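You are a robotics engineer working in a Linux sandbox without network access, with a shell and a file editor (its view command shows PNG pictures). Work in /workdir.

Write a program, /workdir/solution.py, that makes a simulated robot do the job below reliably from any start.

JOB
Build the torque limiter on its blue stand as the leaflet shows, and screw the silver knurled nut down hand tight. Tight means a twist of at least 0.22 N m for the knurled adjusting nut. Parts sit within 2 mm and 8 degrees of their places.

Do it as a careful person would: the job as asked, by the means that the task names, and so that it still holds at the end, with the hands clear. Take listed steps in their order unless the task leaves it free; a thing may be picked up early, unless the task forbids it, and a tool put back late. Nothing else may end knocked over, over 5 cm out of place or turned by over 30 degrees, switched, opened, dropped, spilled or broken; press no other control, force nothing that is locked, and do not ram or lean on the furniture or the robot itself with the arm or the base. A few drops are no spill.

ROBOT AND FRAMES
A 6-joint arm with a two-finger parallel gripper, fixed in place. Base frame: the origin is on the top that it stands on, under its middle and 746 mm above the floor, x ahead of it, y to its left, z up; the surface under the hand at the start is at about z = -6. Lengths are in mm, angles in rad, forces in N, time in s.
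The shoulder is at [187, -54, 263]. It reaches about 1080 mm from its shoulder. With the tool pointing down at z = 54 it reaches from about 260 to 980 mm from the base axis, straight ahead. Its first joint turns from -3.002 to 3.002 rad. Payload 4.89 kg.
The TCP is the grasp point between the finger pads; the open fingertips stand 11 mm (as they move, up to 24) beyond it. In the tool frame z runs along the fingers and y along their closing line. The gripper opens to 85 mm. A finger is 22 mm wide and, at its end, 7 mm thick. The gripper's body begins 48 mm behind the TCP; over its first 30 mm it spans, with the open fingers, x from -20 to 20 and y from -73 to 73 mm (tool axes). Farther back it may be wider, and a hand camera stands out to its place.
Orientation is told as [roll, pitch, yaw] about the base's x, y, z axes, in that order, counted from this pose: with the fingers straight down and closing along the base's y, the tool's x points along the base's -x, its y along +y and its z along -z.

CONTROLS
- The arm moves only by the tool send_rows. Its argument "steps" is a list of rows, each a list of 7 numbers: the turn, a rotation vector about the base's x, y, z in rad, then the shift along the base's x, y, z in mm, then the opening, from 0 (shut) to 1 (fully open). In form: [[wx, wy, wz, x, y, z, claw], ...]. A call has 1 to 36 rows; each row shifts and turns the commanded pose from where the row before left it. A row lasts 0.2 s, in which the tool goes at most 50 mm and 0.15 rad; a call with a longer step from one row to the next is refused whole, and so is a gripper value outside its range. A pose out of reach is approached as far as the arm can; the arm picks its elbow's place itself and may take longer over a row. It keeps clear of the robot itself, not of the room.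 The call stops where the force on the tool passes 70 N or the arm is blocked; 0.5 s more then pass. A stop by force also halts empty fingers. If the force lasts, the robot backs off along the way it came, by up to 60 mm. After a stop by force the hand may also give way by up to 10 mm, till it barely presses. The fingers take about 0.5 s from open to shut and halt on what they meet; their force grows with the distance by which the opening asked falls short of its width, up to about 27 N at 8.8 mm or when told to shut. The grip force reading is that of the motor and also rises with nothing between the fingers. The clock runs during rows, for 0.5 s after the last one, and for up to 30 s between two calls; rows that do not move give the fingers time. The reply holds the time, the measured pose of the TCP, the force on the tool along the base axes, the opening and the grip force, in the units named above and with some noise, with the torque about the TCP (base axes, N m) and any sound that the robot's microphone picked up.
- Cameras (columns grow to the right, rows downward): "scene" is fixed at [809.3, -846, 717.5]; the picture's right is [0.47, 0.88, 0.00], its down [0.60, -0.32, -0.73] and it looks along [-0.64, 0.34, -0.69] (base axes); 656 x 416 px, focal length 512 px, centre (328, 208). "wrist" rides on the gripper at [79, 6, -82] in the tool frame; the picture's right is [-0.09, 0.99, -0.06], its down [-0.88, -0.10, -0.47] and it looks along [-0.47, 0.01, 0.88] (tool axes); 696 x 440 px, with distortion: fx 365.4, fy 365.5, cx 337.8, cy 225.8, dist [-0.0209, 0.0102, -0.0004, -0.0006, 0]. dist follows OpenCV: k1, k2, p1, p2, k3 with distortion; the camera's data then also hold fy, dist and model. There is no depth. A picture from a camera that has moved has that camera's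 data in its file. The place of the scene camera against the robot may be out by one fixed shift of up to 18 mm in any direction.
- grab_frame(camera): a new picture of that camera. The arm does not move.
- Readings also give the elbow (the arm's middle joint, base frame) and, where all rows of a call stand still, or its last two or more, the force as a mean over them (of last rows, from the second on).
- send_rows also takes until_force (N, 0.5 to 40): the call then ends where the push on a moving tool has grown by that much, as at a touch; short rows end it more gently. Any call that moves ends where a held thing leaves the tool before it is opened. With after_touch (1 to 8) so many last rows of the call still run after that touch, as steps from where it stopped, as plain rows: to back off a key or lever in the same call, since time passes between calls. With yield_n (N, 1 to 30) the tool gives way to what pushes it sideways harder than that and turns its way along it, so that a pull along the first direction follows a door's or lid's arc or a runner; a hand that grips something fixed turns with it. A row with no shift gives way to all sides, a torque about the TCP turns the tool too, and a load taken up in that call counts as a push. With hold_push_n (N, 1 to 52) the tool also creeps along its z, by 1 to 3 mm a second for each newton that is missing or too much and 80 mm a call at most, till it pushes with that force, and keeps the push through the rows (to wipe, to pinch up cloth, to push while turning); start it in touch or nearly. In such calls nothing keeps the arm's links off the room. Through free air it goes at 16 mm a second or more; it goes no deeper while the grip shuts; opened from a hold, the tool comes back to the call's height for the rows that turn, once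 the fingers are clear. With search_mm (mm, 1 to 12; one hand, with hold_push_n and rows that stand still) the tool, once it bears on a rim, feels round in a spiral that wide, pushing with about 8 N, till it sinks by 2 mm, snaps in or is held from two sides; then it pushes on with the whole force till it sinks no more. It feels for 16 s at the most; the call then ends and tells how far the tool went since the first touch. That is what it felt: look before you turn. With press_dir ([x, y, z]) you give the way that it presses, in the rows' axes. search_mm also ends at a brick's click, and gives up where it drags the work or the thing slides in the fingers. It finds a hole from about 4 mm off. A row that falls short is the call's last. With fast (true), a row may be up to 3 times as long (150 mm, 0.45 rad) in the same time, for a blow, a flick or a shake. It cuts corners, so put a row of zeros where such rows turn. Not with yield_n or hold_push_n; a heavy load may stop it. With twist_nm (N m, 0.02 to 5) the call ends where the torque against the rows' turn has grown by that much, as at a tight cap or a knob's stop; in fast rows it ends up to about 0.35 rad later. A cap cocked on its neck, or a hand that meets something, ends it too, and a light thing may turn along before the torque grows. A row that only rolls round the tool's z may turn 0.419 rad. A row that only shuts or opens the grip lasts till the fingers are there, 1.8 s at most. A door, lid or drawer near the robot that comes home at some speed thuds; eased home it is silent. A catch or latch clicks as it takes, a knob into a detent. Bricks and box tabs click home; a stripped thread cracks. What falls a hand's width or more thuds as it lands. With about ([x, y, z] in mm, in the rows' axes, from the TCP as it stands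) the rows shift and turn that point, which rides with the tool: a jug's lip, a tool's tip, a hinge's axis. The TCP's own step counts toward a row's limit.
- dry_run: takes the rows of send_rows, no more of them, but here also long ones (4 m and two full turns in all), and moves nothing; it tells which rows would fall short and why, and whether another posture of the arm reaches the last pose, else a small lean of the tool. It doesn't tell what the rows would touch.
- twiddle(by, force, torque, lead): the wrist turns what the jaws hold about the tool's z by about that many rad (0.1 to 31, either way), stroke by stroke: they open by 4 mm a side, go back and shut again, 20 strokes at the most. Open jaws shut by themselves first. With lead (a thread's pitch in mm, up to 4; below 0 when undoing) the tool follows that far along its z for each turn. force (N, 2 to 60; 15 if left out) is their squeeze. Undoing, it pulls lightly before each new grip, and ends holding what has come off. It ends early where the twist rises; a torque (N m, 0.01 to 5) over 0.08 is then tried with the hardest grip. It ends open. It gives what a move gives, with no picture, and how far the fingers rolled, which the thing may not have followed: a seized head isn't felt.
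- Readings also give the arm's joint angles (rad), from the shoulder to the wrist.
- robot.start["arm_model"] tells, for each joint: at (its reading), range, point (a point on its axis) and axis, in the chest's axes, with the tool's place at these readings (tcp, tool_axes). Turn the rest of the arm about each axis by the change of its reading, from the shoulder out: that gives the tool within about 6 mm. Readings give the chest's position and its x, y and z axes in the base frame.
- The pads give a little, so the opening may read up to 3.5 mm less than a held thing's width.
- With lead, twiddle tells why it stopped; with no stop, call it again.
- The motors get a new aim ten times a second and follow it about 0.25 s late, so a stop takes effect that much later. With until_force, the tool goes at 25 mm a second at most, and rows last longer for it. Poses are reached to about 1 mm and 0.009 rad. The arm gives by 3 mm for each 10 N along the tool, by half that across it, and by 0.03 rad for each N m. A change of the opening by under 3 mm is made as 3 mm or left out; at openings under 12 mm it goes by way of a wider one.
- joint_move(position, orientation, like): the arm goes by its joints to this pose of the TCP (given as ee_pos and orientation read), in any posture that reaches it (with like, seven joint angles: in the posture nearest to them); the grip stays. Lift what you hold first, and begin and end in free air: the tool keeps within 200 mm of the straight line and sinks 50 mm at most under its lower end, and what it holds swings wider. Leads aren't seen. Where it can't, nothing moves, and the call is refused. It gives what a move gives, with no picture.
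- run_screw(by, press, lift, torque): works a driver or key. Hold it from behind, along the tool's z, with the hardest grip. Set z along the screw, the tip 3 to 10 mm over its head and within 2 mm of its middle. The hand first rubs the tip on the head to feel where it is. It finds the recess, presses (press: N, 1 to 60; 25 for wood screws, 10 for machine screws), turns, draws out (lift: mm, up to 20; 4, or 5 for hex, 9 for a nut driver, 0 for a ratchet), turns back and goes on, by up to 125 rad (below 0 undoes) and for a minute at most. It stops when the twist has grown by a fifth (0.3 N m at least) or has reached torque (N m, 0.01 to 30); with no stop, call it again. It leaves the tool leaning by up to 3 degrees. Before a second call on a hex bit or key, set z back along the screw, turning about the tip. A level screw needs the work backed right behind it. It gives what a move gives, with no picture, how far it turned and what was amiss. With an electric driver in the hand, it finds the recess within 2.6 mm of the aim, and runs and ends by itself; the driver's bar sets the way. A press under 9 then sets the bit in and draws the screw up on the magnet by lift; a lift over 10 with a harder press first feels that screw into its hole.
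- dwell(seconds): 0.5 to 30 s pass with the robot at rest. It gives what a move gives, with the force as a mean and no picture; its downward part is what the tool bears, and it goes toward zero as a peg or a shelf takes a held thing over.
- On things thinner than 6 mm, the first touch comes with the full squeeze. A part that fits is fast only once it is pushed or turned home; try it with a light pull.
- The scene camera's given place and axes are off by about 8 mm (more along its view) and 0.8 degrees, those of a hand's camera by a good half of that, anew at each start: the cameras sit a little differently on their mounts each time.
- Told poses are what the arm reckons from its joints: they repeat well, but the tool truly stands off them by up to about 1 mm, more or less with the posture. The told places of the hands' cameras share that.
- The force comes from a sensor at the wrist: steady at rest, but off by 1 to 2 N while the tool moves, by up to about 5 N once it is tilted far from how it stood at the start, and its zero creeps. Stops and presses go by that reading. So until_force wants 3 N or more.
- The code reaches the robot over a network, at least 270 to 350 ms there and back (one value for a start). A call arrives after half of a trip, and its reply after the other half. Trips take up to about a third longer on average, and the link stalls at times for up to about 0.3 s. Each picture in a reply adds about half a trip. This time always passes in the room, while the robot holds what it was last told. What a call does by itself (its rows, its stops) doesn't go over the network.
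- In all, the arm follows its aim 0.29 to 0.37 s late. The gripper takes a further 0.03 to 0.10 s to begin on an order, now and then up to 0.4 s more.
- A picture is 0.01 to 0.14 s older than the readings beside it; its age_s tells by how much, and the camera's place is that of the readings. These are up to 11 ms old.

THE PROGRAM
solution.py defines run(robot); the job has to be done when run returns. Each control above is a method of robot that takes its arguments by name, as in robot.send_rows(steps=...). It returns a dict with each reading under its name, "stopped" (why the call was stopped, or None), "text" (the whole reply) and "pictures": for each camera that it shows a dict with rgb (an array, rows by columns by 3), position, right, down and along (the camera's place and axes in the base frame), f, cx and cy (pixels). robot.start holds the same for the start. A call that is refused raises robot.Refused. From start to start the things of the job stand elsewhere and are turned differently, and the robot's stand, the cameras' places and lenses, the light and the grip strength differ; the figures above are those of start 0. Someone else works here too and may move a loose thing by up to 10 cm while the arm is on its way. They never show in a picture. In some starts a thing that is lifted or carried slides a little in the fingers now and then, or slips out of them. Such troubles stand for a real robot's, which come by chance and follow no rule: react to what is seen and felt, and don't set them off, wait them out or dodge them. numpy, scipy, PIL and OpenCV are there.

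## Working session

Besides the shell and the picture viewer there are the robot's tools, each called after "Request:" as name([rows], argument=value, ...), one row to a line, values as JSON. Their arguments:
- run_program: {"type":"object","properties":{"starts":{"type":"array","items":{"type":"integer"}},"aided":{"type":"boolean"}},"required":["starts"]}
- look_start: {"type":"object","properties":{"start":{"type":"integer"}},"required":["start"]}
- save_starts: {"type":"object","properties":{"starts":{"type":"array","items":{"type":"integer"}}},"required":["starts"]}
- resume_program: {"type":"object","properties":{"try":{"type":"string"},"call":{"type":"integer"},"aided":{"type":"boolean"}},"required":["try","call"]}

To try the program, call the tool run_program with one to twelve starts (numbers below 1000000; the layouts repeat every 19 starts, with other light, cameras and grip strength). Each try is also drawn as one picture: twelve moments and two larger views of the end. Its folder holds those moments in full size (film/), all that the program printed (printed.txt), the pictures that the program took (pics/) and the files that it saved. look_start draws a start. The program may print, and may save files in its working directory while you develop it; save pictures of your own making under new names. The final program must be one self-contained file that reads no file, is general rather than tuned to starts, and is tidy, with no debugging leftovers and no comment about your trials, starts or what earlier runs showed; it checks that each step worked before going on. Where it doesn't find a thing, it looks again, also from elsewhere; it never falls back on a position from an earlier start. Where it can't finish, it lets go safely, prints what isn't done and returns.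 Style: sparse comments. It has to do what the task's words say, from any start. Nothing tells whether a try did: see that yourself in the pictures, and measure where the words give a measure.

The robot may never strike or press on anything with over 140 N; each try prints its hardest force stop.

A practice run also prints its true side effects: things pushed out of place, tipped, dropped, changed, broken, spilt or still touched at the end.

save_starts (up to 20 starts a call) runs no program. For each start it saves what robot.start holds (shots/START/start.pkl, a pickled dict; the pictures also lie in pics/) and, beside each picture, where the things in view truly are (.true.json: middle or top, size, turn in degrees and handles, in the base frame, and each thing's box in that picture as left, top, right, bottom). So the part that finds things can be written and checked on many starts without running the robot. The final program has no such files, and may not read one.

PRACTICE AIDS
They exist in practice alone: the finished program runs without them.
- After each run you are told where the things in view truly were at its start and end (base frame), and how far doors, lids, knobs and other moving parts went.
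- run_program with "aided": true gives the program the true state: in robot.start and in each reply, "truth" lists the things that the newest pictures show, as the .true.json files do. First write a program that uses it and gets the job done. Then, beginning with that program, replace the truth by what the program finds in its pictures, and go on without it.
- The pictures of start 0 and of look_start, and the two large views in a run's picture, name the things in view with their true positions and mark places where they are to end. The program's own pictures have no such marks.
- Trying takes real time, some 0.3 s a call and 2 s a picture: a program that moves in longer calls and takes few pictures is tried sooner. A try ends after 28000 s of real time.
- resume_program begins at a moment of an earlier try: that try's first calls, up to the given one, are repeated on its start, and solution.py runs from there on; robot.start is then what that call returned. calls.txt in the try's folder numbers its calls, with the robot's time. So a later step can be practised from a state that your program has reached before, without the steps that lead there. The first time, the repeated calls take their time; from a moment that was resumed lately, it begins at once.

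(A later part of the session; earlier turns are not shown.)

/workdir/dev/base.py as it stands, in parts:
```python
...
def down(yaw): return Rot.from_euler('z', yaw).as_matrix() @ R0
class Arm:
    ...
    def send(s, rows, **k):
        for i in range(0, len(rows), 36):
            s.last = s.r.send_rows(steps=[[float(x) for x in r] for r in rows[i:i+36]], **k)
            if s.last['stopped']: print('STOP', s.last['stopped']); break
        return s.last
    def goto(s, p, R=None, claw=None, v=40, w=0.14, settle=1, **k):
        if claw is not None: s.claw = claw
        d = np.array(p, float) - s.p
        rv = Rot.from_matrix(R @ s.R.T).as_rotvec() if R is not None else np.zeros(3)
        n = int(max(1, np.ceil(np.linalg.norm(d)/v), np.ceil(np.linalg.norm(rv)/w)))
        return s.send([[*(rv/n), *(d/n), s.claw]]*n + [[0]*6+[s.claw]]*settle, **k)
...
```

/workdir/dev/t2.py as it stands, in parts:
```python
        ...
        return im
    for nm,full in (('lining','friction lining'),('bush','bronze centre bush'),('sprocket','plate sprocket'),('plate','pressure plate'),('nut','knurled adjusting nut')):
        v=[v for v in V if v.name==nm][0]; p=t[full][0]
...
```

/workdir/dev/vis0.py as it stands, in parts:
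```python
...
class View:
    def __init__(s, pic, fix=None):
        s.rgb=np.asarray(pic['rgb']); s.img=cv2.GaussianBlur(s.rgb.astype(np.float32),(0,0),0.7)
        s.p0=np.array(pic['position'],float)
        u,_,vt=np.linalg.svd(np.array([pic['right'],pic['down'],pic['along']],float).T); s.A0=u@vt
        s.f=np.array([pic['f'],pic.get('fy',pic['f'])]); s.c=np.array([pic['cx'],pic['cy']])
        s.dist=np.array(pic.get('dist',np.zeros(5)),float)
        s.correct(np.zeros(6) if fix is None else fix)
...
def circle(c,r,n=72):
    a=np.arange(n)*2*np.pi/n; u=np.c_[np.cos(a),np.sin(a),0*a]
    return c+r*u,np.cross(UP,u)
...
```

View /workdir/dev/m.png

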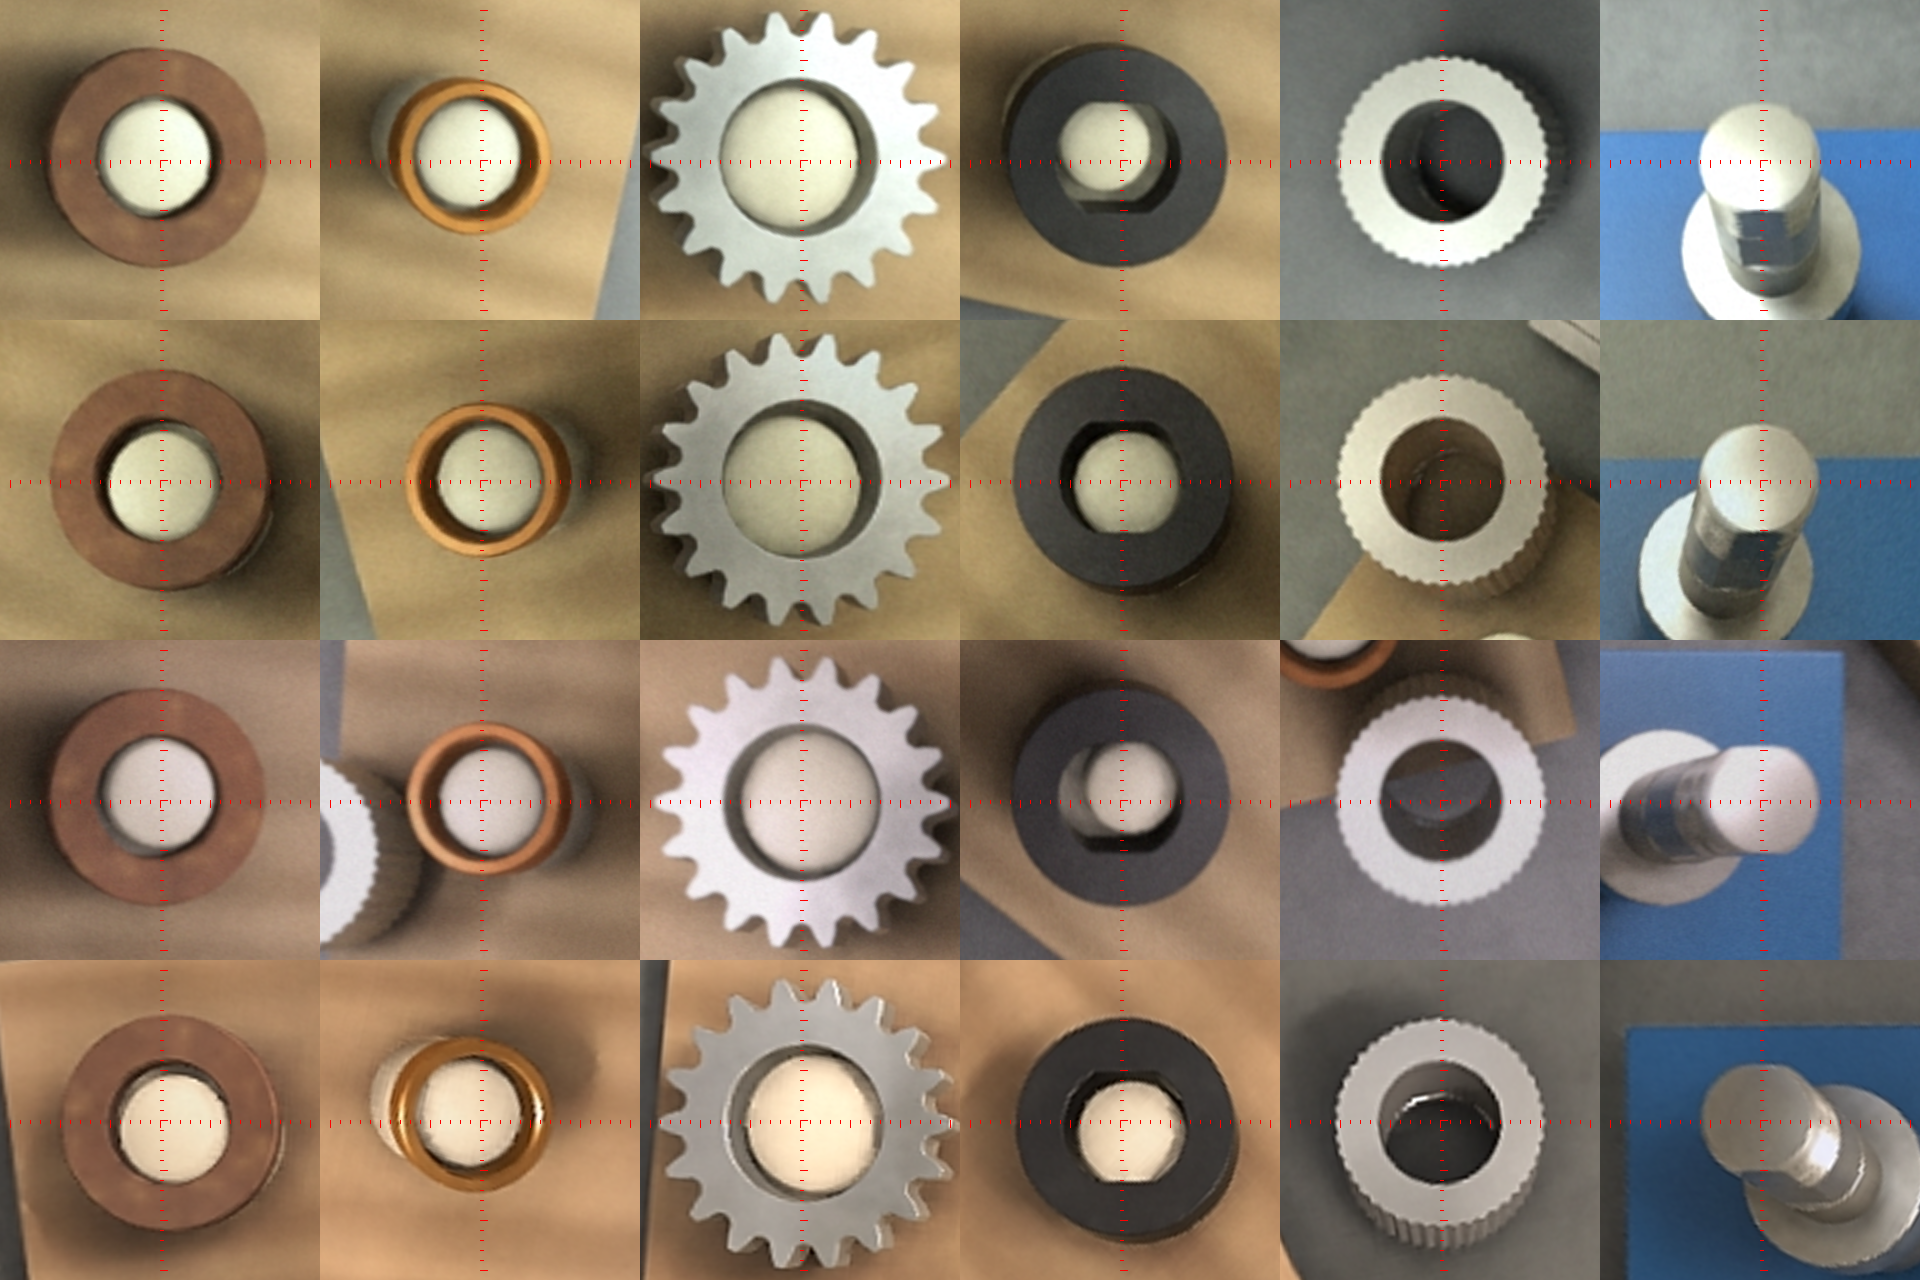

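```bash
cd /workdir && mkdir -p src && cat > src/a_vision.py <<'E'
"""Builds the torque limiter on its blue stand and screws the knurled nut down hand tight."""
from collections import namedtuple

import cv2
import numpy as np
from scipy.spatial.transform import Rotation

ORDER = ("lining", "bush", "sprocket", "lining", "plate")

# Proportions of the kit in mm; its scale is measured on the stand.
Ring = namedtuple("Ring", "outer inner height")
RINGS = {
    "lining": Ring(21.8, 12.4, 4.0),
    "bush": Ring(15.4, 12.3, 5.7),
    "sprocket": Ring(29.6, 15.8, 6.0),
    "plate": Ring(21.9, 12.4, 6.0),
    "nut": Ring(20.9, 12.3, 16.0),
}
TEETH, TOOTH_ROOT, PLATE_FLAT = 18, 24.0, 11.1
STAND_HALF, FLANGE_RADIUS = np.array([75.0, 55.0]), 21.8
BOARD_TOP, STAND_TOP, PEG_SEAT, FLANGE_TOP, SHAFT_TOP = 12.0, 16.0, 24.0, 50.0, 79.0

UP = np.array([0.0, 0.0, 1.0])


# ---------------------------------------------------------------- geometry

def rotation(vector):
    return cv2.Rodrigues(np.asarray(vector, float))[0]


def heading(angle):
    return np.stack([np.cos(angle), np.sin(angle), np.zeros_like(angle)], -1)


def wrap(angle, period=2 * np.pi):
    return (angle + period / 2) % period - period / 2


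def unit(v):
    return v / np.maximum(np.linalg.norm(v, axis=-1, keepdims=True), 1e-9)


def lean_of(normal):
    """The rotation vector that takes the vertical to this direction."""
    return unit(np.cross(UP, normal)) * np.arccos(np.clip(normal[2], -1, 1))


def grid(half, step):
    g = np.arange(-round(half / step), round(half / step) + 1) * step
    x, y = np.meshgrid(g, g)
    return np.stack([x, y, 0 * x], -1).astype(float)


class Pose(namedtuple("Pose", "at axes")):
    """A place and three axes. A ring's place is the middle of its upper face."""

    @staticmethod
    def of(at, yaw=0.0, lean=(0, 0, 0)):
        return Pose(np.array(at, float), rotation(lean) @ rotation(yaw * UP))

    @property
    def normal(self):
        return self.axes[:, 2]

    @property
    def lean(self):
        return lean_of(self.normal)

    @property
    def tilt(self):
        return np.linalg.norm(self.lean)

    @property
    def yaw(self):
        x = rotation(-self.lean) @ self.axes[:, 0]
        return np.arctan2(x[1], x[0])

    def moved(self, shift, turn=(0, 0, 0)):
        return Pose(self.at + shift, rotation(turn) @ self.axes)

    def then(self, other):
        return Pose(self.at + self.axes @ other.at, self.axes @ other.axes)

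    def inverse(self):
        return Pose(-self.at @ self.axes, self.axes.T)

    def place(self, outline):
        points, tangents = outline
        return self.at + points @ self.axes.T, tangents @ self.axes.T


def curve(radius, count):
    """Points and tangents of a closed curve whose radius is a number or a function of the angle."""
    def points(a):
        return heading(a) * (radius(a)[:, None] if callable(radius) else radius)
    angles = (np.arange(count) + 0.5) * 2 * np.pi / count
    return points(angles), unit(points(angles + 1e-3) - points(angles - 1e-3))


def joined(*outlines):
    return tuple(np.vstack(part) for part in zip(*outlines))


def ring_outline(kind, scale, count=72):
    ring = RINGS[kind]

    def teeth(a):
        phase = np.abs(wrap(a * TEETH)) / np.pi
        return np.interp(phase, [0.13, 0.66], [ring.outer, TOOTH_ROOT])

    def flats(a):
        return np.minimum(ring.inner, PLATE_FLAT / np.maximum(np.abs(np.sin(a)), 0.1))

    outer = curve(teeth, 8 * TEETH) if kind == "sprocket" else curve(ring.outer, count)
    inner = curve(flats if kind == "plate" else ring.inner, count)
    points, tangents = joined(outer, inner)
    return points * scale, tangents


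def stand_outline(pose, scale, view, flange=True):
    """The stand's silhouette as this view sees it. The stand's place is the middle of its foot."""
    eye = (view.at - pose.at) @ pose.axes / scale
    parts = []
    for out in heading(np.arange(4) * np.pi / 2):
        along = np.cross(UP, out)
        reach, length = np.abs(out[:2]) @ STAND_HALF, np.abs(along[:2]) @ STAND_HALF
        if eye @ out < reach:
            points = out * reach + STAND_TOP * UP + np.outer(np.linspace(-0.93, 0.93, 24) * length, along)
            parts.append((points, np.tile(along, (len(points), 1))))
    if flange:
        points, tangents = curve(FLANGE_RADIUS, 96)
        clear = unit(points) @ unit(eye * [1, 1, 0]) > -0.7
        parts.append((points[clear] + FLANGE_TOP * UP, tangents[clear]))
    points, tangents = joined(*parts)
    return pose.place((points * scale, tangents))


# ---------------------------------------------------------------- pictures

def edge_field(image, blur):
    """Edge directions as doubled angles, with a length that saturates with the contrast."""
    soft = cv2.GaussianBlur(image, (0, 0), blur)
    gx, gy = (cv2.Sobel(soft, cv2.CV_32F, dx, 1 - dx) * (blur / 8) for dx in (1, 0))
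    xx, yy, xy = (gx * gx).sum(2), (gy * gy).sum(2), (gx * gy).sum(2)
    return np.dstack([xx - yy, 2 * xy]) / (xx + yy + 30.0)[..., None]


def lookup(image, uv):
    flat = np.asarray(uv, np.float32).reshape(len(uv), -1, 2)
    return cv2.remap(image, flat, None, cv2.INTER_LINEAR).reshape(uv.shape[:-1] + image.shape[2:])


class View:
    """A picture with its camera. `fix` corrects the camera's place and turn, in its own axes."""

    def __init__(self, picture, fix=np.zeros(6)):
        self.image = cv2.GaussianBlur(np.asarray(picture["rgb"], np.float32), (0, 0), 0.7)
        self.field = edge_field(self.image, 1.5)
        u, _, vt = np.linalg.svd(np.array([picture["right"], picture["down"], picture["along"]], float).T)
        self.told = Pose(np.array(picture["position"], float), u @ vt)
        self.focal = np.array([picture["f"], picture.get("fy", picture["f"])])
        self.centre = np.array([picture["cx"], picture["cy"]])
        self.dist = np.array(picture.get("dist", np.zeros(5)), float)
        self.grey = self.bench_colour()
        self.correct(fix)

    def bench_colour(self):
        pixels = self.image[::6, ::6].reshape(-1, 3) + 1
        level = pixels.mean(1)
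        plain = (level > 55) & (level < 215) & (np.ptp(pixels, axis=1) < 0.33 * level)
        return np.median(pixels[plain] if plain.sum() > 50 else pixels, axis=0)

    def correct(self, fix):
        self.at, self.axes = self.told.then(Pose(fix[:3], rotation(fix[3:])))

    def project(self, points):
        q = (points - self.at) @ self.axes
        depth = np.maximum(q[..., 2], 1e-3)
        x, y = np.clip(q[..., 0] / depth, -3, 3), np.clip(q[..., 1] / depth, -3, 3)
        k1, k2, p1, p2, k3 = self.dist
        r = np.minimum(x * x + y * y, 2.5)
        gain = 1 + r * (k1 + r * (k2 + r * k3))
        u = x * gain + 2 * p1 * x * y + p2 * (r + 2 * x * x)
        v = y * gain + 2 * p2 * x * y + p1 * (r + 2 * y * y)
        return np.stack([u, v], -1) * self.focal + self.centre

    def shows(self, uv, margin=4):
        size = np.array(self.image.shape[1::-1])
        return ((uv > margin) & (uv < size - 1 - margin)).all(-1)

    def colours(self, points):
        """The colours at these points, relative to the bench's."""
        return (lookup(self.image, self.project(points)) + 4) / (self.grey + 4)

    def normals(self, points, tangents):
        along = unit(self.project(points + 0.1 * tangents) - self.project(points))
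        return along[:, ::-1] * [1, -1]

    def agreement(self, outline, shifts):
        """How well the picture's edges follow the outline at each of the shifts, up to 1."""
        nx, ny = self.normals(*outline).T
        field = lookup(self.field, self.project(outline[0] + shifts[:, None]))
        return (field[..., 0] * (nx * nx - ny * ny) + field[..., 1] * 2 * nx * ny).mean(1)

    def edges(self, outline, reach):
        """The edge pixel next to each point of the outline, with its normal and a weight."""
        uv, normal = self.project(outline[0]), self.normals(*outline)
        steps = np.arange(-reach - 1, reach + 1.01, 0.5)
        lines = uv[:, None] + steps[:, None] * normal[:, None]
        side = (normal[:, ::-1] * [1, -1])[:, None]
        profile = sum(lookup(self.image, lines + k * side) for k in (-1, 0, 1)) / 3
        slope = np.linalg.norm(profile[:, 2:] - profile[:, :-2], axis=2)
        before, middle, after, steps = slope[:, :-2], slope[:, 1:-1], slope[:, 2:], steps[2:-2]
        merit = ((middle > before) & (middle >= after)) * np.sqrt(middle) * np.exp(-0.5 * (steps / reach) ** 2)
        best = np.arange(len(uv)), merit.argmax(1)
        a, b, c = before[best], middle[best], after[best]
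        weight = np.clip((b - 3) / 10, 0, 1) * (merit[best] > 0) * self.shows(uv, reach + 2)
        offset = steps[best[1]] + 0.25 * (a - c) / np.minimum(a - 2 * b + c, -1e-6)
        return uv + np.where(weight > 0, offset, 0)[:, None] * normal, normal, weight


def fit_edges(views, model, slack, reaches=(5, 3, 2), first=None):
    """Fits the parameters of model(x), one outline a view, to the edges. Also gives the share that fits."""
    slack = np.asarray(slack, float)
    x = np.zeros(len(slack))

    def misses(x):
        return np.concatenate([((view.project(outline[0]) - uv) * normal).sum(1)
                               for view, outline, (uv, normal, _) in zip(views, model(x * slack), found)])

    for reach in reaches:
        found = [view.edges(outline, reach) for view, outline in zip(views, first or model(x * slack))]
        strength = np.concatenate([weight for _, _, weight in found])
        first = None
        for _ in range(5):
            miss = misses(x)
            slopes = np.array([misses(x + 1e-3 * e) - miss for e in np.eye(len(x))]) / 1e-3
            spread = max(0.4, 1.5 * np.median(np.abs(miss)))
            weight = strength / (1 + (miss / spread) ** 2)
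            x = x - np.linalg.solve(slopes * weight @ slopes.T + np.eye(len(x)), slopes @ (weight * miss) + x)
    fits = (np.abs(misses(x)) < 1.0) & (strength > 0.1)
    shown = sum(view.shows(view.project(outline[0])).sum() for view, outline in zip(views, model(x * slack)))
    return x * slack, fits.sum() / max(shown, 0.5 * len(fits))


def peaks(score, floor, apart, most):
    """Row and column of the highest peaks of a map."""
    score = score.copy()
    for _ in range(most):
        _, value, _, (column, row) = cv2.minMaxLoc(score)
        if value < floor:
            return
        yield row, column
        cv2.circle(score, (column, row), apart, -1, -1)


# ---------------------------------------------------------------- finding the stand

def stand_candidates(view, bench):
    """(score, pose) of the blue patches that are shaped like the stand, the best first."""
    step = 4
    points = grid(1100, step) + (bench + 0.8 * STAND_TOP) * UP
    r, g, b = np.moveaxis(view.colours(points), -1, 0)
    blue = ((b > 1.3 * r) & (b > 1.08 * g)).astype(np.float32)
    yaws = np.radians(np.arange(0, 180, 6))
    maps = []
    for yaw in yaws:
        local = (grid(130, step) @ rotation(yaw * UP))[..., :2]
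        outside = (np.abs(local) - STAND_HALF).max(-1)
        face, border = (outside < 0) & (outside > -30), (outside > 4) & (outside < 26)
        maps.append(cv2.filter2D(blue, -1, face / face.sum() - border / border.sum()))
    score, which = np.max(maps, 0), np.argmax(maps, 0)
    return [(score[at], Pose.of([*points[at][:2], bench], yaws[which[at]])) for at in peaks(score, 0.4, 25, 3)]


def fit_stand(view, pose, scale, span, flange=True):
    """The stand's pose in one view, sought within span mm of a guess, and the share that fits."""
    shifts = grid(span, 1.0).reshape(-1, 3)
    ray = (view.at - pose.at - 30 * UP) * 0.04
    guesses = [pose.moved(k * ray, turn * UP) for k in (-2, -1, 0, 1, 2) for turn in (-0.04, 0, 0.04)]
    scores = np.array([view.agreement(stand_outline(g, scale, view, flange), shifts) for g in guesses])
    i, j = np.unravel_index(scores.argmax(), scores.shape)
    guess = guesses[i].moved(shifts[j])
    outline = guess.inverse().place(stand_outline(guess, scale, view, flange))
    x, share = fit_edges([view], lambda x: [guess.moved(x[:3], x[3] * UP).place(outline)], [5, 5, 10, 0.1])
    return guess.moved(x[:3], x[3] * UP), share


def calibrate(views, poses, mount, flange=True):
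    """The hand camera's correction and the stand's pose and scale, from the stand's pose in several views."""
    outlines = [pose.inverse().place(stand_outline(pose, 1.0, view, flange)) for view, pose in zip(views, poses)]

    def unpack(x):
        fix = np.r_[mount.axes.T @ [x[0], x[1], 0], x[2:5]]
        return fix, poses[0].moved(x[5:8], x[8] * UP), 1 + x[9]

    def model(x):
        fix, stand, scale = unpack(x)
        for view in views:
            view.correct(fix)
        return [stand.place((points * scale, tangents)) for points, tangents in outlines]

    slack = [4, 4, 0.008, 0.008, 0.008, 20, 20, 30, 0.1, 0.1]
    x, share = fit_edges(views, model, slack, (2, 3, 2), [p.place(o) for p, o in zip(poses, outlines)])
    return (*unpack(x), share)
E
cat > dev/data.py <<'E'
import glob, pickle, json, sys, time
for _f in sorted(glob.glob('/workdir/src/*.py')): exec(compile(open(_f).read(), _f, 'exec'))
np.set_printoptions(precision=2,suppress=True,linewidth=200)
def load(d):
    o=[]
    for f in sorted(glob.glob(d+'/[0-9]*.pkl')):
        k=pickle.load(open(f,'rb')); v=View(k['pic']); v.name=f.split('/')[-1][3:-4]; v.last=k['last']; o.append(v)
    return o
def truth(s):
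    t={}
    for x in json.load(open(f'/workdir/shots/{s%19}/pics/000_scene.true.json'))['things']: t.setdefault(x['name'],[]).append(x)
    return t
def hand_of(r): return Pose(np.array(r['ee_pos'],float), Rotation.from_euler('xyz', r['orientation']).as_matrix())
NAMES={'lining':'friction lining','bush':'bronze centre bush','sprocket':'plate sprocket','plate':'pressure plate','nut':'knurled adjusting nut'}
SETS=(0,1,2,4,6,10,13,14,16,17)
E
cat > dev/t3.py <<'E'
exec(open('dev/data.py').read())
for s in range(39):
    d=pickle.load(open(f'shots/{s}/start.pkl','rb')); S=truth(s)['limiter stand'][0]
    v=View(d['pictures']['scene'])
    print(s,' | '.join('%.2f d%.0f y%.0f'%(q,np.linalg.norm(p.at[:2]-S['centre'][:2]),np.degrees(wrap(p.yaw-np.radians(S['yaw']),np.pi))) for q,p in stand_candidates(v,-4)),end=' ;; ' if s%2==0 else '\n')
print()
out={}
for s in SETS:
    V=load(f'runs/005_start{s}')[:5]; S=truth(s)['limiter stand'][0]; t0=time.time()
    mount=hand_of(V[0].last).inverse().then(V[0].told)
    q,p=stand_candidates(V[0],-4)[0]
    fits=[fit_stand(v,p,1,14) for v in V]
    fix,st,sc,sh=calibrate(V,[f[0] for f in fits],mount)
    out[s]=fix,st,sc
    print(s,'%.2f'%q,np.array([f[1] for f in fits]),fix[:3],fix[3:]*1e3,st.at-[*S['centre'][:2],S['foot_top_z'][0]],'yaw %.1f sc %.3f sh %.2f t%.1f'%(np.degrees(wrap(st.yaw-np.radians(S['yaw']),np.pi)),sc/(S['size'][0]/150),sh,time.time()-t0))
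    # free plate dims
    outl=[st.inverse().place(stand_outline(st,sc,v)) for v in V]
    def model(x):
        f=fix+np.r_[mount.axes.T@[x[0],x[1],0],x[2:5]]
        o=[]
        for v,(P,T) in zip(V,outl):
            v.correct(f); P=P.copy(); pl=P[:,2]<30; P[pl]=P[pl]*[1+x[10],1+x[11],1]+[x[13],x[14],x[12]]; P[~pl,:2]*=1+x[9]; o.append(st.moved(x[5:8],x[8]*UP).place((P,T)))
        return o
    x,sh=fit_edges(V,model,[4,4,.008,.008,.008,20,20,30,.1,.1,.1,.1,5,3,3],(3,2,2)); k=sc/(S['size'][0]/150)
    print('     flange r %.2f half %.2f %.2f top %.2f off'%(21.8*(1+x[9])*k,75*(1+x[10])*k,55*(1+x[11])*k,50-(34*k-x[12])),x[13:15],'%.2f'%sh)
pickle.dump(out,open('dev/cal.pkl','wb'))
E
python3 dev/t3.py
```

```text
0 0.67 d32 y2 | 0.65 d581 y-46 | 0.57 d1159 y86 ;; 1 0.73 d983 y-65 | 0.60 d35 y-89 | 0.51 d1083 y-65
2 0.86 d6 y-1 | 0.41 d1061 y71 ;; 3 0.68 d28 y-3 | 0.43 d615 y-3
4 0.67 d9 y3 | 0.56 d995 y-63 | 0.56 d540 y-87 ;; 5 0.86 d9 y-2 | 0.79 d1370 y-50 | 0.46 d217 y-8
6 0.85 d10 y0 ;; 7 0.86 d14 y-1 | 0.54 d1163 y-37 | 0.46 d628 y77
8 0.78 d19 y5 | 0.41 d521 y65 ;; 9 0.93 d11 y2
10 0.76 d16 y-2 ;; 11 0.91 d6 y-1 | 0.79 d760 y-49 | 0.42 d1124 y-67
12 0.82 d37 y-2 | 0.77 d1740 y-50 | 0.61 d544 y28 ;; 13 0.60 d7 y-4 | 0.58 d1356 y56 | 0.56 d1072 y14
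14 0.82 d26 y1 | 0.52 d1045 y61 ;; 15 0.74 d11 y-1 | 0.53 d609 y-61 | 0.52 d1200 y89
16 0.79 d25 y2 | 0.44 d191 y-16 | 0.42 d773 y44 ;; 17 0.88 d4 y4
18 0.89 d11 y0 | 0.40 d204 y-6 ;; 19 0.78 d14 y2 | 0.58 d647 y-4 | 0.48 d1232 y-34
20 0.71 d48 y-89 | 0.65 d1912 y-71 | 0.65 d1789 y-71 ;; 21 0.65 d23 y-1 | 0.63 d266 y-1
22 0.84 d12 y-3 | 0.50 d1300 y75 ;; 23 0.77 d11 y-3
24 0.88 d18 y-2 ;; 25 0.68 d11 y-90
26 0.90 d8 y-1 | 0.43 d287 y-79 ;; 27 0.79 d18 y-1 | 0.45 d258 y-55
28 0.72 d14 y-4 | 0.55 d790 y-40 | 0.46 d200 y32 ;; 29 0.83 d38 y-2 | 0.55 d1325 y-32 | 0.54 d1217 y-2
30 0.78 d12 y5 | 0.57 d910 y-31 | 0.46 d1163 y-67 ;; 31 0.88 d13 y-2 | 0.59 d532 y-74 | 0.41 d640 y34
32 0.75 d709 y86 | 0.63 d30 y-88 | 0.57 d260 y-76 ;; 33 0.78 d17 y1 | 0.61 d1066 y55
34 0.77 d11 y-1 | 0.69 d780 y47 | 0.49 d979 y59 ;; 35 0.73 d17 y2 | 0.66 d1773 y-34 | 0.51 d246 y74
36 0.86 d26 y-2 | 0.46 d282 y76 | 0.41 d746 y-50 ;; 37 0.94 d19 y0 | 0.40 d273 y0
38 0.75 d18 y2 | 0.59 d1318 y68 | 0.58 d1097 y-76 ;; 
0 0.95 [0.85 0.77 0.81 0.8  0.89] [-4.05  0.42 -0.03] [ 3.65 -3.96  1.6 ] [-0.25  0.27  2.24] yaw 0.2 sc 1.011 sh 0.84 t1.0
     flange r 21.71 half 74.20 54.39 top 19.75 off [ 0.24 -0.1 ] 0.99
1 0.76 [0.83 0.74 0.6  0.62 0.67] [1.45 7.64 3.72] [10.54 -1.47  0.23] [0.15 0.22 6.1 ] yaw 0.2 sc 1.006 sh 0.74 t1.1
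     flange r 21.65 half 74.04 54.44 top 19.94 off [0.51 0.02] 0.95
2 0.95 [1.   0.96 0.96 0.77 0.84] [-0.09 -4.3  -2.41] [-7.08 -5.14  0.71] [-0.03 -0.66 -6.35] yaw -0.3 sc 1.011 sh 0.80 t1.0
     flange r 21.76 half 74.57 54.27 top 19.67 off [-0.18  0.22] 0.94
4 0.80 [1.   0.77 0.86 0.67 0.87] [-6.21 -3.8  -1.43] [-1.01  8.37 -4.51] [ 0.08 -0.39 -1.83] yaw 0.8 sc 1.019 sh 0.79 t1.1
     flange r 21.75 half 75.40 55.10 top 18.61 off [ 0.03 -0.15] 0.98
6 0.93 [0.99 0.95 0.85 0.84 0.74] [1.28 0.65 0.27] [1.65 0.9  2.86] [ 0.14  0.26 -6.68] yaw 0.6 sc 1.013 sh 0.88 t1.0
     flange r 21.87 half 74.35 54.26 top 20.15 off [-0.27  0.29] 0.99
10 0.84 [0.81 0.68 0.79 0.83 0.88] [-1.53 -3.14 -1.62] [  6.55   6.71 -17.34] [ 0.41  0.2  -7.25] yaw 0.5 sc 1.008 sh 0.82 t1.0
     flange r 21.79 half 74.34 54.07 top 19.73 off [-0.09 -0.08] 0.96
13 0.87 [0.76 0.74 0.73 0.76 0.85] [ 0.82 -1.81 -0.91] [ 3.19  0.42 -9.71] [-0.82 -0.21 -2.31] yaw -0.2 sc 1.011 sh 0.71 t1.0
     flange r 21.79 half 74.32 54.17 top 20.36 off [ 0.13 -0.32] 0.95
14 0.93 [1.   0.87 0.89 0.73 0.74] [-1.91  1.72  0.94] [ 1.37  1.9  -0.11] [-0.84  0.13 -0.86] yaw -0.4 sc 1.016 sh 0.88 t1.0
     flange r 21.92 half 74.47 54.32 top 20.42 off [-0.13  0.21] 0.99
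16 0.80 [0.97 0.66 0.74 0.6  0.62] [-3.71  4.8   2.09] [7.93 2.59 3.8 ] [-0.42  0.31  1.74] yaw 0.3 sc 1.020 sh 0.80 t1.1
     flange r 21.94 half 75.09 54.63 top 19.55 off [0.04 0.34] 0.98
17 0.87 [1.   0.89 0.8  0.73 0.76] [ 1.   -2.77 -1.6 ] [ 9.52 -4.32  0.8 ] [-0.69 -0.41 -3.62] yaw 0.3 sc 1.009 sh 0.89 t1.0
     flange r 21.81 half 74.17 54.48 top 19.86 off [-0.33  0.15] 0.99
```

```bash
cd /workdir && python3 - <<'E'
s=open('src/a_vision.py').read()
s=s.replace("np.array([75.0, 55.0])","np.array([74.3, 54.3])").replace("12.0, 16.0, 24.0, 50.0","12.0, 20.0, 24.0, 50.0")
a=s.index("def stand_candidates"); b=s.index("def fit_stand")
s=s[:a]+'''def stand_candidates(view, bench):
    """(score, pose) of the blue patches that are shaped like the stand, the best first."""
    step = 4
    points, window = grid(1100, step) + bench * UP, grid(130, step)

    def blue(height):
        r, g, b = np.moveaxis(view.colours(points + height * UP), -1, 0)
        return ((b > 1.3 * r) & (b > 1.08 * g)).astype(np.float32)

    footprint = blue(STAND_TOP) * blue(4)
    yaws = np.radians(np.arange(0, 180, 5))
    maps = []
    for yaw in yaws:
        outside = (np.abs(window @ rotation(yaw * UP))[..., :2] - STAND_HALF).max(-1)
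        face, border = (outside < 0) & (outside > -24), (outside > 2) & (outside < 24)
        maps.append(cv2.filter2D(footprint, -1, face / face.sum() - border / border.sum()))
    radius = np.linalg.norm(window, axis=-1)
    hub, around = radius < 20, (radius > 24) & (radius < 36)
    hub_score = cv2.filter2D(blue(FLANGE_TOP - 4), -1, around / around.sum() - hub / hub.sum())
    score = np.sqrt(np.maximum(np.max(maps, 0), 0) * np.maximum(cv2.dilate(hub_score, np.ones((7, 7))), 0))
    which = np.argmax(maps, 0)
    return [(score[at], Pose.of(points[at], yaws[which[at]])) for at in peaks(score, 0.35, 25, 3)]


'''+s[b:]
a=s.index("    def model(x):\n        fix, stand")
s=s[:a]+'''    def model(x):
        fix, stand, scale = unpack(x)
        for view in views:
            view.correct(fix)
        bevelled = [np.where(p[:, 2:] < FLANGE_TOP - 1, p * (1 + x[10]) + x[11] * UP, p) for p, _ in outlines]
        return [stand.place((points * scale, outline[1])) for points, outline in zip(bevelled, outlines)]

    slack = [4, 4, 0.008, 0.008, 0.008, 20, 20, 30, 0.1, 0.1, 0.002, 0.2]
    x, share = fit_edges(views, model, slack, (2, 3, 2), [p.place(o) for p, o in zip(poses, outlines)])
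    return (*unpack(x), share)


# ---------------------------------------------------------------- finding the rings

def face_colour(view, kind, scale, pose):
    ring = RINGS[kind]
    outer = TOOTH_ROOT if kind == "sprocket" else ring.outer
    points = pose.place(curve(scale * (0.55 * outer + 0.45 * ring.inner), 36))[0]
    return np.median(view.colours(points), axis=0)


def looks_like(kind, colour):
    r, g, b = colour
    if kind in ("lining", "bush"):
        return r > 1.17 * g and r > 1.4 * b
    if max(r / g, g / r) > 1.2 or max(r / b, b / r) > 1.45:
        return False
    return g < 0.72 if kind == "plate" else g > 0.62


def ring_candidates(view, kind, scale, bench):
    """Places where the view shows two ovals about one middle, of about this ring's size and colour."""
    ring, step = RINGS[kind], 1.25
    middle = view.at + view.axes[:, 2] * (bench - view.at[2]) / view.axes[2, 2]
    points = middle + grid(480, step) + (8 + 0.5 * ring.height + 0.5 * PEG_SEAT) * UP
    field = edge_field(lookup(view.image, view.project(points)), 1.0)
    radii = (ring.inner,) if kind == "sprocket" else (ring.inner, ring.outer)
    shapes = [(size, 1, 0) for size in (0.95, 1.03)]
    shapes += [(0.98, squash, a) for squash in (0.6, 0.8, 1.15) for a in np.arange(6) * np.pi / 6]
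    best = np.zeros(field.shape[:2], np.float32)
    for size, squash, angle in shapes:
        warp = rotation(angle * UP) @ np.diag([squash, 1, 1]) * size * scale / step
        scores = []
        for radius in radii:
            spots, tangents = (part @ warp.T for part in curve(radius, 64))
            tx, ty, _ = unit(tangents).T
            kernel = np.zeros((61, 61, 2), np.float32)
            column, row, _ = np.rint(spots + 30).astype(int).T
            np.add.at(kernel, (row, column), np.c_[ty * ty - tx * tx, -2 * tx * ty] / 64)
            scores.append(sum(cv2.filter2D(field[..., k], -1, kernel[..., k]) for k in (0, 1)))
        best = np.maximum(best, np.min(scores, 0))
    poses = [Pose.of(points[at]) for at in peaks(best, 0.3, 12, 20)]
    return [pose for pose in poses if looks_like(kind, face_colour(view, kind, scale, pose))]


def best_yaw(views, kind, scale, pose):
    """The pose, turned about its own axis so that the teeth or the flats match."""
    period = {"sprocket": 2 * np.pi / TEETH, "plate": np.pi}.get(kind)
    if period is None:
        return pose
    outline = ring_outline(kind, scale)
    turned = [pose.moved(0, a * pose.normal) for a in np.arange(-period / 2, period / 2, 0.03)]
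    return max(turned, key=lambda p: sum(view.contrast(p.place(outline)) for view in views))


def fit_ring(views, kind, scale, guess, span, depth, tilt):
    """A ring's pose and the share of its outline that fits, sought within span, depth and tilt of a guess."""
    ring = RINGS[kind]
    outline = ring_outline(kind, scale)
    plain = {"sprocket": curve(ring.inner * scale, 48), "plate": ring_outline("lining", scale, 32)}.get(
        kind, ring_outline(kind, scale, 32))
    shifts = grid(span, 0.8).reshape(-1, 3)
    ray = (views[-1].at - guess.at) / (views[-1].at - guess.at)[2]
    leans = [lean for lean in grid(tilt, 0.2).reshape(-1, 3) if np.linalg.norm(lean) < tilt + 0.1]
    guesses = []
    for lean in leans:
        for rise in grid(depth, 4.0)[0, :, 0]:
            pose = guess.moved(rise * ray, lean)
            score = sum(view.agreement(pose.place(plain), shifts) for view in views)
            guesses.append((score.max(), pose.moved(shifts[score.argmax()])))
    slack = np.r_[3, 3, max(depth, 0.3), [max(min(tilt, 0.1), 1e-4)] * 2, 0.1]
    fits = []
    for _, pose in sorted(guesses, key=lambda g: -g[0])[:4]:
        for reaches in ((5, 3), (3, 2, 2)):
            start = best_yaw(views, kind, scale, pose)
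            x, share = fit_edges(views, lambda x: [start.moved(x[:3], x[3:]).place(outline)] * len(views),
                                 slack, reaches)
            pose = start.moved(x[:3], x[3:])
        fits.append((pose, share))
    return max(fits, key=lambda fit: fit[1] * sum(view.contrast(fit[0].place(outline)) for view in views))
'''
s=s.replace('''    def edges(self, outline, reach):''','''    def contrast(self, outline):
        uv, normal = self.project(outline[0]), self.normals(*outline)
        step = lookup(self.image, uv + normal) - lookup(self.image, uv - normal)
        return (np.sqrt(np.linalg.norm(step, axis=1)) * self.shows(uv)).mean()

    def edges(self, outline, reach):''')
open('src/a_vision.py','w').write(s)
E
python3 dev/t3.py | grep -v "flange r"
cat > dev/t4.py <<'E'
exec(open('dev/data.py').read())
cal=pickle.load(open('dev/cal.pkl','rb'))
for s in SETS:
    V=load(f'runs/005_start{s}'); t=truth(s); fix,st,sc=cal[s]
    for v in V: v.correct(fix)
    dz=st.at[2]-t['limiter stand'][0]['foot_top_z'][0]
    for kind in RINGS:
        far=[v for v in V if v.name==('nutfar' if kind=='nut' else 'board')][0]; t0=time.time()
        C=ring_candidates(far,kind,sc,st.at[2]); t1=time.time()
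        T=t[NAMES[kind]][0]; c=np.array([*T['centre'][:2],T['centre'][2]+T['size'][2]/2+dz])
        F=[fit_ring([far],kind,sc,p,4,12,0.8 if kind=='nut' else 0) for p in C[:6]]
        txt=' '.join(('*' if min(np.linalg.norm(p.at[:2]-q['centre'][:2]) for q in t[NAMES[kind]])<15 else '')+'%.2f'%f[1] for p,f in zip(C,F))
        g=[f[0] for p,f in zip(C,F) if np.linalg.norm(p.at[:2]-c[:2])<15]
        if not g: print(s,kind,'MISSED',txt); continue
        near=[v for v in V if v.name==kind][:2 if kind=='nut' else 1]
        p,sh=fit_ring([far]+near,kind,sc,g[0],4,12,0.8 if kind=='nut' else 0.1)
        yaw=np.degrees(wrap(p.yaw-np.radians(T['yaw']),np.pi if kind=='plate' else np.pi/9)) if kind in('plate','sprocket') else 0
        print(s,kind[:4],p.at-c,'tilt %.1f yaw %.1f sh %.2f'%(np.degrees(p.tilt),yaw,sh),face_colour(near[0],kind,sc,p),'|',txt)
E
time python3 dev/t4.py
```

```text
0 0.78 d24 y-4 | 0.41 d604 y36 | 0.36 d249 y26 ;; 1 0.66 d29 y-7 | 0.43 d289 y23 | 0.35 d574 y8
2 0.85 d6 y-2 | 0.47 d188 y28 ;; 3 0.66 d16 y-1
4 0.72 d13 y9 | 0.45 d570 y-1 | 0.39 d1356 y-81 ;; 5 0.78 d9 y0 | 0.48 d1350 y-50 | 0.39 d186 y70
6 0.86 d11 y1 | 0.51 d180 y26 ;; 7 0.77 d12 y3 | 0.46 d238 y-82 | 0.39 d587 y78
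8 0.75 d17 y3 ;; 9 0.93 d11 y0 | 0.41 d145 y-30
10 0.70 d18 y2 ;; 11 0.86 d6 y3 | 0.43 d192 y23
12 0.79 d38 y0 | 0.42 d477 y70 ;; 13 0.63 d16 y1 | 0.43 d582 y86 | 0.43 d239 y-74
14 0.88 d26 y4 | 0.38 d1106 y49 ;; 15 0.73 d16 y-1 | 0.42 d572 y-66 | 0.40 d198 y-31
16 0.83 d24 y0 | 0.53 d182 y-20 ;; 17 0.85 d6 y2 | 0.43 d190 y72
18 0.90 d11 y2 | 0.50 d199 y-8 ;; 19 0.83 d10 y-4 | 0.47 d246 y36 | 0.40 d615 y1
20 0.64 d17 y3 | 0.38 d499 y23 | 0.35 d524 y-7 ;; 21 0.75 d13 y-2 | 0.38 d220 y-12
22 0.87 d9 y-1 | 0.38 d270 y-41 ;; 23 0.78 d11 y-1
24 0.80 d18 y0 | 0.35 d194 y80 ;; 25 0.69 d45 y6
26 0.86 d8 y-2 | 0.51 d226 y-77 ;; 27 0.84 d14 y-2 | 0.50 d228 y13
28 0.74 d15 y0 | 0.44 d175 y-65 | 0.39 d940 y-80 ;; 29 0.63 d39 y2 | 0.41 d1674 y-38 | 0.37 d1303 y37
30 0.79 d12 y3 | 0.56 d1167 y-67 ;; 31 0.87 d13 y0 | 0.39 d309 y-50 | 0.36 d583 y55
32 0.59 d5 y-4 | 0.56 d692 y81 | 0.37 d280 y-69 ;; 33 0.83 d17 y-1 | 0.45 d181 y84 | 0.35 d1070 y-31
34 0.77 d13 y-1 | 0.48 d804 y54 | 0.35 d168 y69 ;; 35 0.81 d18 y0 | 0.54 d1734 y20 | 0.52 d213 y-15
36 0.85 d26 y-3 | 0.55 d221 y67 ;; 37 0.93 d19 y2 | 0.50 d206 y-8
38 0.82 d10 y-4 | 0.56 d1156 y31 | 0.40 d1302 y66 ;; 
0 0.95 [0.99 0.96 0.95 0.97 1.  ] [-4.14  0.21 -0.15] [-0.68 -3.14  1.62] [-0.29  0.22  3.25] yaw 0.2 sc 0.997 sh 0.99 t1.3
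1 0.80 [0.99 0.98 0.94 0.92 1.  ] [1.25 6.94 3.38] [ 2.27 -0.47  0.97] [0.18 0.02 6.86] yaw 0.3 sc 0.996 sh 0.95 t1.2
2 0.94 [0.96 0.75 0.94 0.86 1.  ] [-0.5  -4.53 -2.58] [-11.29  -2.64   0.84] [ 0.13 -0.69 -5.28] yaw -0.3 sc 0.999 sh 0.92 t1.2
4 0.82 [1.   0.97 0.94 0.92 0.89] [-6.2  -3.59 -1.32] [-0.94  7.61  3.57] [ 0.07 -0.48 -1.31] yaw 0.2 sc 1.000 sh 0.95 t1.2
6 0.94 [1.   0.96 0.99 0.97 0.97] [0.9  0.23 0.11] [-4.19  3.43  1.44] [ 0.21  0.2  -5.48] yaw 0.7 sc 1.002 sh 0.95 t1.2
10 0.87 [1.   0.96 0.98 0.98 0.96] [-1.51 -3.64 -1.89] [  1.06   6.37 -15.69] [ 0.47  0.14 -6.35] yaw 0.6 sc 0.998 sh 0.96 t1.2
13 0.86 [1.   0.93 0.92 0.98 0.95] [ 0.67 -2.36 -1.17] [-2.76  1.08 -7.78] [-0.71 -0.26 -1.52] yaw -0.2 sc 0.998 sh 0.95 t1.2
14 0.93 [1.   0.99 1.   0.97 0.99] [-2.02  1.45  0.79] [-2.83  2.05  0.78] [-0.72  0.1   0.04] yaw -0.5 sc 1.004 sh 0.98 t1.2
16 0.82 [0.99 1.   0.96 0.97 0.92] [-3.7   4.54  1.98] [2.95 2.56 4.85] [-0.24  0.27  2.61] yaw 0.3 sc 1.007 sh 0.96 t1.1
17 0.90 [1.   1.   0.89 1.   0.99] [ 0.9  -3.27 -1.88] [ 3.74 -4.22  1.57] [-0.55 -0.41 -2.65] yaw 0.3 sc 1.000 sh 0.97 t1.2
0 lini [0.06 0.8  0.54] tilt 2.1 yaw 0.0 sh 0.68 [0.95 0.68 0.53] | *0.78 *0.42 0.52 0.65 0.47 *0.42
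0 bush [  3.81  -3.4  -15.66] tilt 9.3 yaw 0.0 sh 0.65 [1.15 0.81 0.45] | *0.88 0.80 0.69 0.94 0.40 0.47
0 spro [ 0.08  0.57 -0.44] tilt 1.4 yaw -0.5 sh 0.88 [1.75 1.75 1.7 ] | *0.94 0.25 0.33 0.64 0.33 0.28
0 plat [-0.22  0.81  0.22] tilt 0.8 yaw -1.7 sh 0.88 [0.62 0.61 0.6 ] | *0.76 0.58
0 nut [0.19 0.45 0.12] tilt 0.3 yaw 0.0 sh 1.00 [1.82 1.79 1.71] | *1.00 0.90 0.64 0.48 0.81 0.57
1 lini [-0.75  0.42  0.97] tilt 1.9 yaw 0.0 sh 0.72 [0.9  0.65 0.48] | *0.64 *0.45 0.52 0.34 *0.47
1 bush MISSED 0.81 1.00
1 spro [0.23 0.6  0.37] tilt 0.8 yaw -0.5 sh 0.89 [1.64 1.69 1.65] | *1.00 0.43 0.33 0.32 0.44 0.40
1 plat [ 0.32 -0.06  0.06] tilt 0.7 yaw -0.8 sh 0.87 [0.56 0.56 0.55] | *0.75 0.50 0.44
1 nut [ 0.46 -0.39 -0.49] tilt 0.3 yaw 0.0 sh 1.00 [1.19 1.18 1.12] | *1.00 0.80 0.60 0.56 0.31 0.56
2 lini [-0.63 -0.48  1.45] tilt 2.4 yaw 0.0 sh 0.78 [1.18 0.87 0.71] | 0.56 *0.82 *0.38
2 bush [ 0.12 -0.02 -0.15] tilt 0.6 yaw 0.0 sh 0.78 [1.51 1.04 0.64] | *0.81 0.65 0.99
2 spro [ 0.26 -0.18  0.35] tilt 0.6 yaw -0.5 sh 0.89 [1.44 1.44 1.46] | *0.97 0.40 0.32 0.33 0.40 0.45
2 plat [-0.6   0.54  0.87] tilt 0.5 yaw -1.8 sh 0.89 [0.44 0.44 0.45] | *0.89 0.58
2 nut [-0.24 -0.78  0.5 ] tilt 0.4 yaw 0.0 sh 1.00 [1.58 1.56 1.58] | *1.00 0.82 0.53 0.49 0.62 0.24
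4 lini [ 0.27 -0.24  0.72] tilt 1.5 yaw 0.0 sh 0.80 [1.09 0.77 0.63] | 0.66 *0.83 *0.82 0.49 0.74 0.47
4 bush [  9.18   1.31 -20.61] tilt 7.0 yaw 0.0 sh 0.67 [1.18 0.87 0.62] | 0.49 *0.84 0.71 0.96 0.77
4 spro [-0.94  0.51  1.77] tilt 0.6 yaw -0.5 sh 0.91 [1.73 1.69 1.79] | *0.90 0.50 0.26 0.54 0.50 0.34
4 plat [-0.85 -0.58  1.63] tilt 1.3 yaw -0.7 sh 0.86 [0.43 0.4  0.42] | *0.90 0.50 0.35
4 nut [-0.45 -0.31  0.34] tilt 0.6 yaw 0.0 sh 1.00 [1.3  1.22 1.21] | *1.00 0.75 0.82 0.65 0.53 0.61
6 lini [-1.65  1.22  1.68] tilt 1.0 yaw 0.0 sh 0.75 [1.11 0.76 0.61] | *0.58 *0.70 0.64 0.60 0.47 0.31
6 bush [ -7.55 -13.43 -69.5 ] tilt 4.8 yaw 0.0 sh 0.54 [1.73 1.43 1.06] | *0.92 0.48 0.83 0.56
6 spro [-0.09  0.08  0.03] tilt 1.0 yaw -0.4 sh 0.83 [1.51 1.48 1.49] | 0.25 *0.92 0.31 0.36 0.28 0.31
6 plat [-0.32  0.06 -0.78] tilt 0.7 yaw -1.7 sh 0.75 [0.5  0.49 0.5 ] | *0.81
6 nut [ 0.1   0.11 -0.45] tilt 0.1 yaw 0.0 sh 0.99 [1.   0.98 0.96] | *1.00 0.63 0.47 0.56 0.47 0.55
10 lini [-0.79  0.1   0.58] tilt 1.8 yaw 0.0 sh 0.82 [1.23 0.95 0.77] | *0.88 *0.80 0.58 0.44
10 bush [  4.43   1.63 -15.78] tilt 3.4 yaw 0.0 sh 0.68 [1.15 0.88 0.66] | *0.85 0.66 0.94 0.47
10 spro [-0.12  0.68  0.69] tilt 0.8 yaw -0.0 sh 0.80 [2.   2.05 2.08] | *0.94 0.31 0.38 0.42 0.27 0.31
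10 plate MISSED 
10 nut [-0.13 -0.33  0.28] tilt 0.3 yaw 0.0 sh 1.00 [2.04 2.05 2.02] | *1.00 0.90 0.51 0.58 0.62 0.62
13 lini [-1.19  0.43  1.1 ] tilt 1.0 yaw 0.0 sh 0.78 [1.14 0.82 0.64] | 0.49 *0.76 *0.81 0.61 *0.41
13 bush [-0.75 -0.74  1.42] tilt 2.4 yaw 0.0 sh 0.80 [1.58 1.12 0.75] | *0.86 0.97 0.94 0.34
13 spro [-0.58  0.28  0.4 ] tilt 0.7 yaw -0.0 sh 0.81 [2.08 2.07 2.08] | *0.94 0.38 0.25 0.52 0.57 0.31
13 plat [-0.22  0.31  0.34] tilt 1.1 yaw 0.2 sh 0.86 [0.65 0.64 0.63] | *0.89 0.31 0.31
13 nut [0.24 0.17 0.37] tilt 0.2 yaw 0.0 sh 1.00 [1.78 1.81 1.78] | *1.00 0.63 0.55 1.00 1.00
14 lini [-0.43 -0.04  0.65] tilt 2.3 yaw 0.0 sh 0.73 [1.14 0.87 0.67] | *0.52 *0.73 0.47
14 bush [  2.23  -2.67 -17.82] tilt 11.8 yaw 0.0 sh 0.58 [1.47 1.29 1.06] | *0.83 0.87 0.86
14 spro [-0.92  0.35  1.61] tilt 0.2 yaw -0.3 sh 0.84 [1.54 1.53 1.56] | *0.96 0.32 0.28 0.40 0.25 0.14
14 plat [-1.63  0.56  0.78] tilt 5.7 yaw 2.8 sh 0.68 [0.52 0.51 0.51] | *0.69 0.41 0.37 0.27
14 nut [-2.17  0.05 -0.22] tilt 14.4 yaw 0.0 sh 1.00 [2.16 2.14 2.14] | *1.00 0.47 0.80 0.38 0.43 0.28
16 lini [-0.32 -0.13  1.24] tilt 2.0 yaw 0.0 sh 0.83 [1.01 0.72 0.53] | *0.85 0.67 *0.69 0.58
16 bush [  0.5   -3.52 -22.99] tilt 9.9 yaw 0.0 sh 0.57 [1.33 1.14 0.87] | *0.83 0.84 0.76
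16 spro [0.09 0.2  1.7 ] tilt 0.8 yaw 0.2 sh 0.86 [1.15 1.15 1.08] | *1.00 0.40 0.40 0.34 0.43 0.37
16 plat [ 0.24 -0.23  1.79] tilt 0.2 yaw -0.9 sh 0.86 [0.47 0.47 0.46] | *0.84
16 nut [-4.26 -3.24 -0.94] tilt 38.8 yaw 0.0 sh 1.00 [1.44 1.41 1.27] | *1.00 0.55 0.23 0.35
17 lini [-0.88  0.05  0.48] tilt 1.0 yaw 0.0 sh 0.86 [1.21 0.89 0.73] | 0.59 *0.83 *0.76 0.66
17 bush [  5.39  -6.13 -31.84] tilt 15.4 yaw 0.0 sh 0.58 [1.6  1.33 1.06] | *0.94 0.78 0.83 0.78
17 spro [-0.41  0.42  0.02] tilt 1.3 yaw -0.1 sh 0.94 [1.42 1.42 1.47] | *0.98 0.36 0.44 0.40 0.38 0.34
17 plat [-0.9   0.22  0.28] tilt 0.2 yaw 0.1 sh 0.80 [0.55 0.54 0.55] | *0.76 0.47
17 nut [-0.29  0.38  1.26] tilt 0.1 yaw 0.0 sh 1.00 [1.45 1.46 1.51] | *1.00 0.51 0.52 0.75 0.32 0.67
real	1m50.172s
user	1m49.913s
sys	0m0.322s
```

```bash
cd /workdir && cat dev/base.py > solution.py; cat >> solution.py <<'E'
def run(robot):
    a = Arm(robot); rng=np.random.default_rng(0); out={}
    a.goto([900,0,150], down(0))
    def go(steps):
        r=a.send([[0,0,0,*s,1] for s in steps]); go.c=go.c+np.sum(steps,0); return np.r_[a.p-go.c, r['orientation'], r['joint angles'], go.c]
    go.c=np.array([900,0,150.])
    def rec(k,steps): out.setdefault(k,[]).append(go(steps))
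    for i in range(12):
        tgt=np.array([900,0,150.])+rng.uniform(-3,3,3)
        def away():
            d=tgt+rng.uniform(-25,25,3)*[1,1,.3]-go.c; go([d/2]*2); return tgt-go.c
        d=away(); rec('fast',[d/2]*2)
        rec('zero',[[0,0,0]]*2)
        rec('down1',[[0,0,-.7]]*4); rec('down2',[[0,0,-.7]]*4); rec('down3',[[0,0,-.7]]*4)
        d=away(); rec('slow',[d*.8]+[d*.02]*10)
        d=away(); 
        pts=np.array([[0,y,0] for y in (0,3,-2.4,1.9,-1.5,1.2,-.9,.6,-.3,0)]); rec('dither',[d/2]*2+list(np.diff(pts,axis=0)))
    for i in range(25): rec('creep',[[0,.3,0]])
    for i in range(15): rec('creep',[[0,-.3,0]])
    pickle.dump(out,open('servo.pk','wb'))
E
```

```text
(no output)
```

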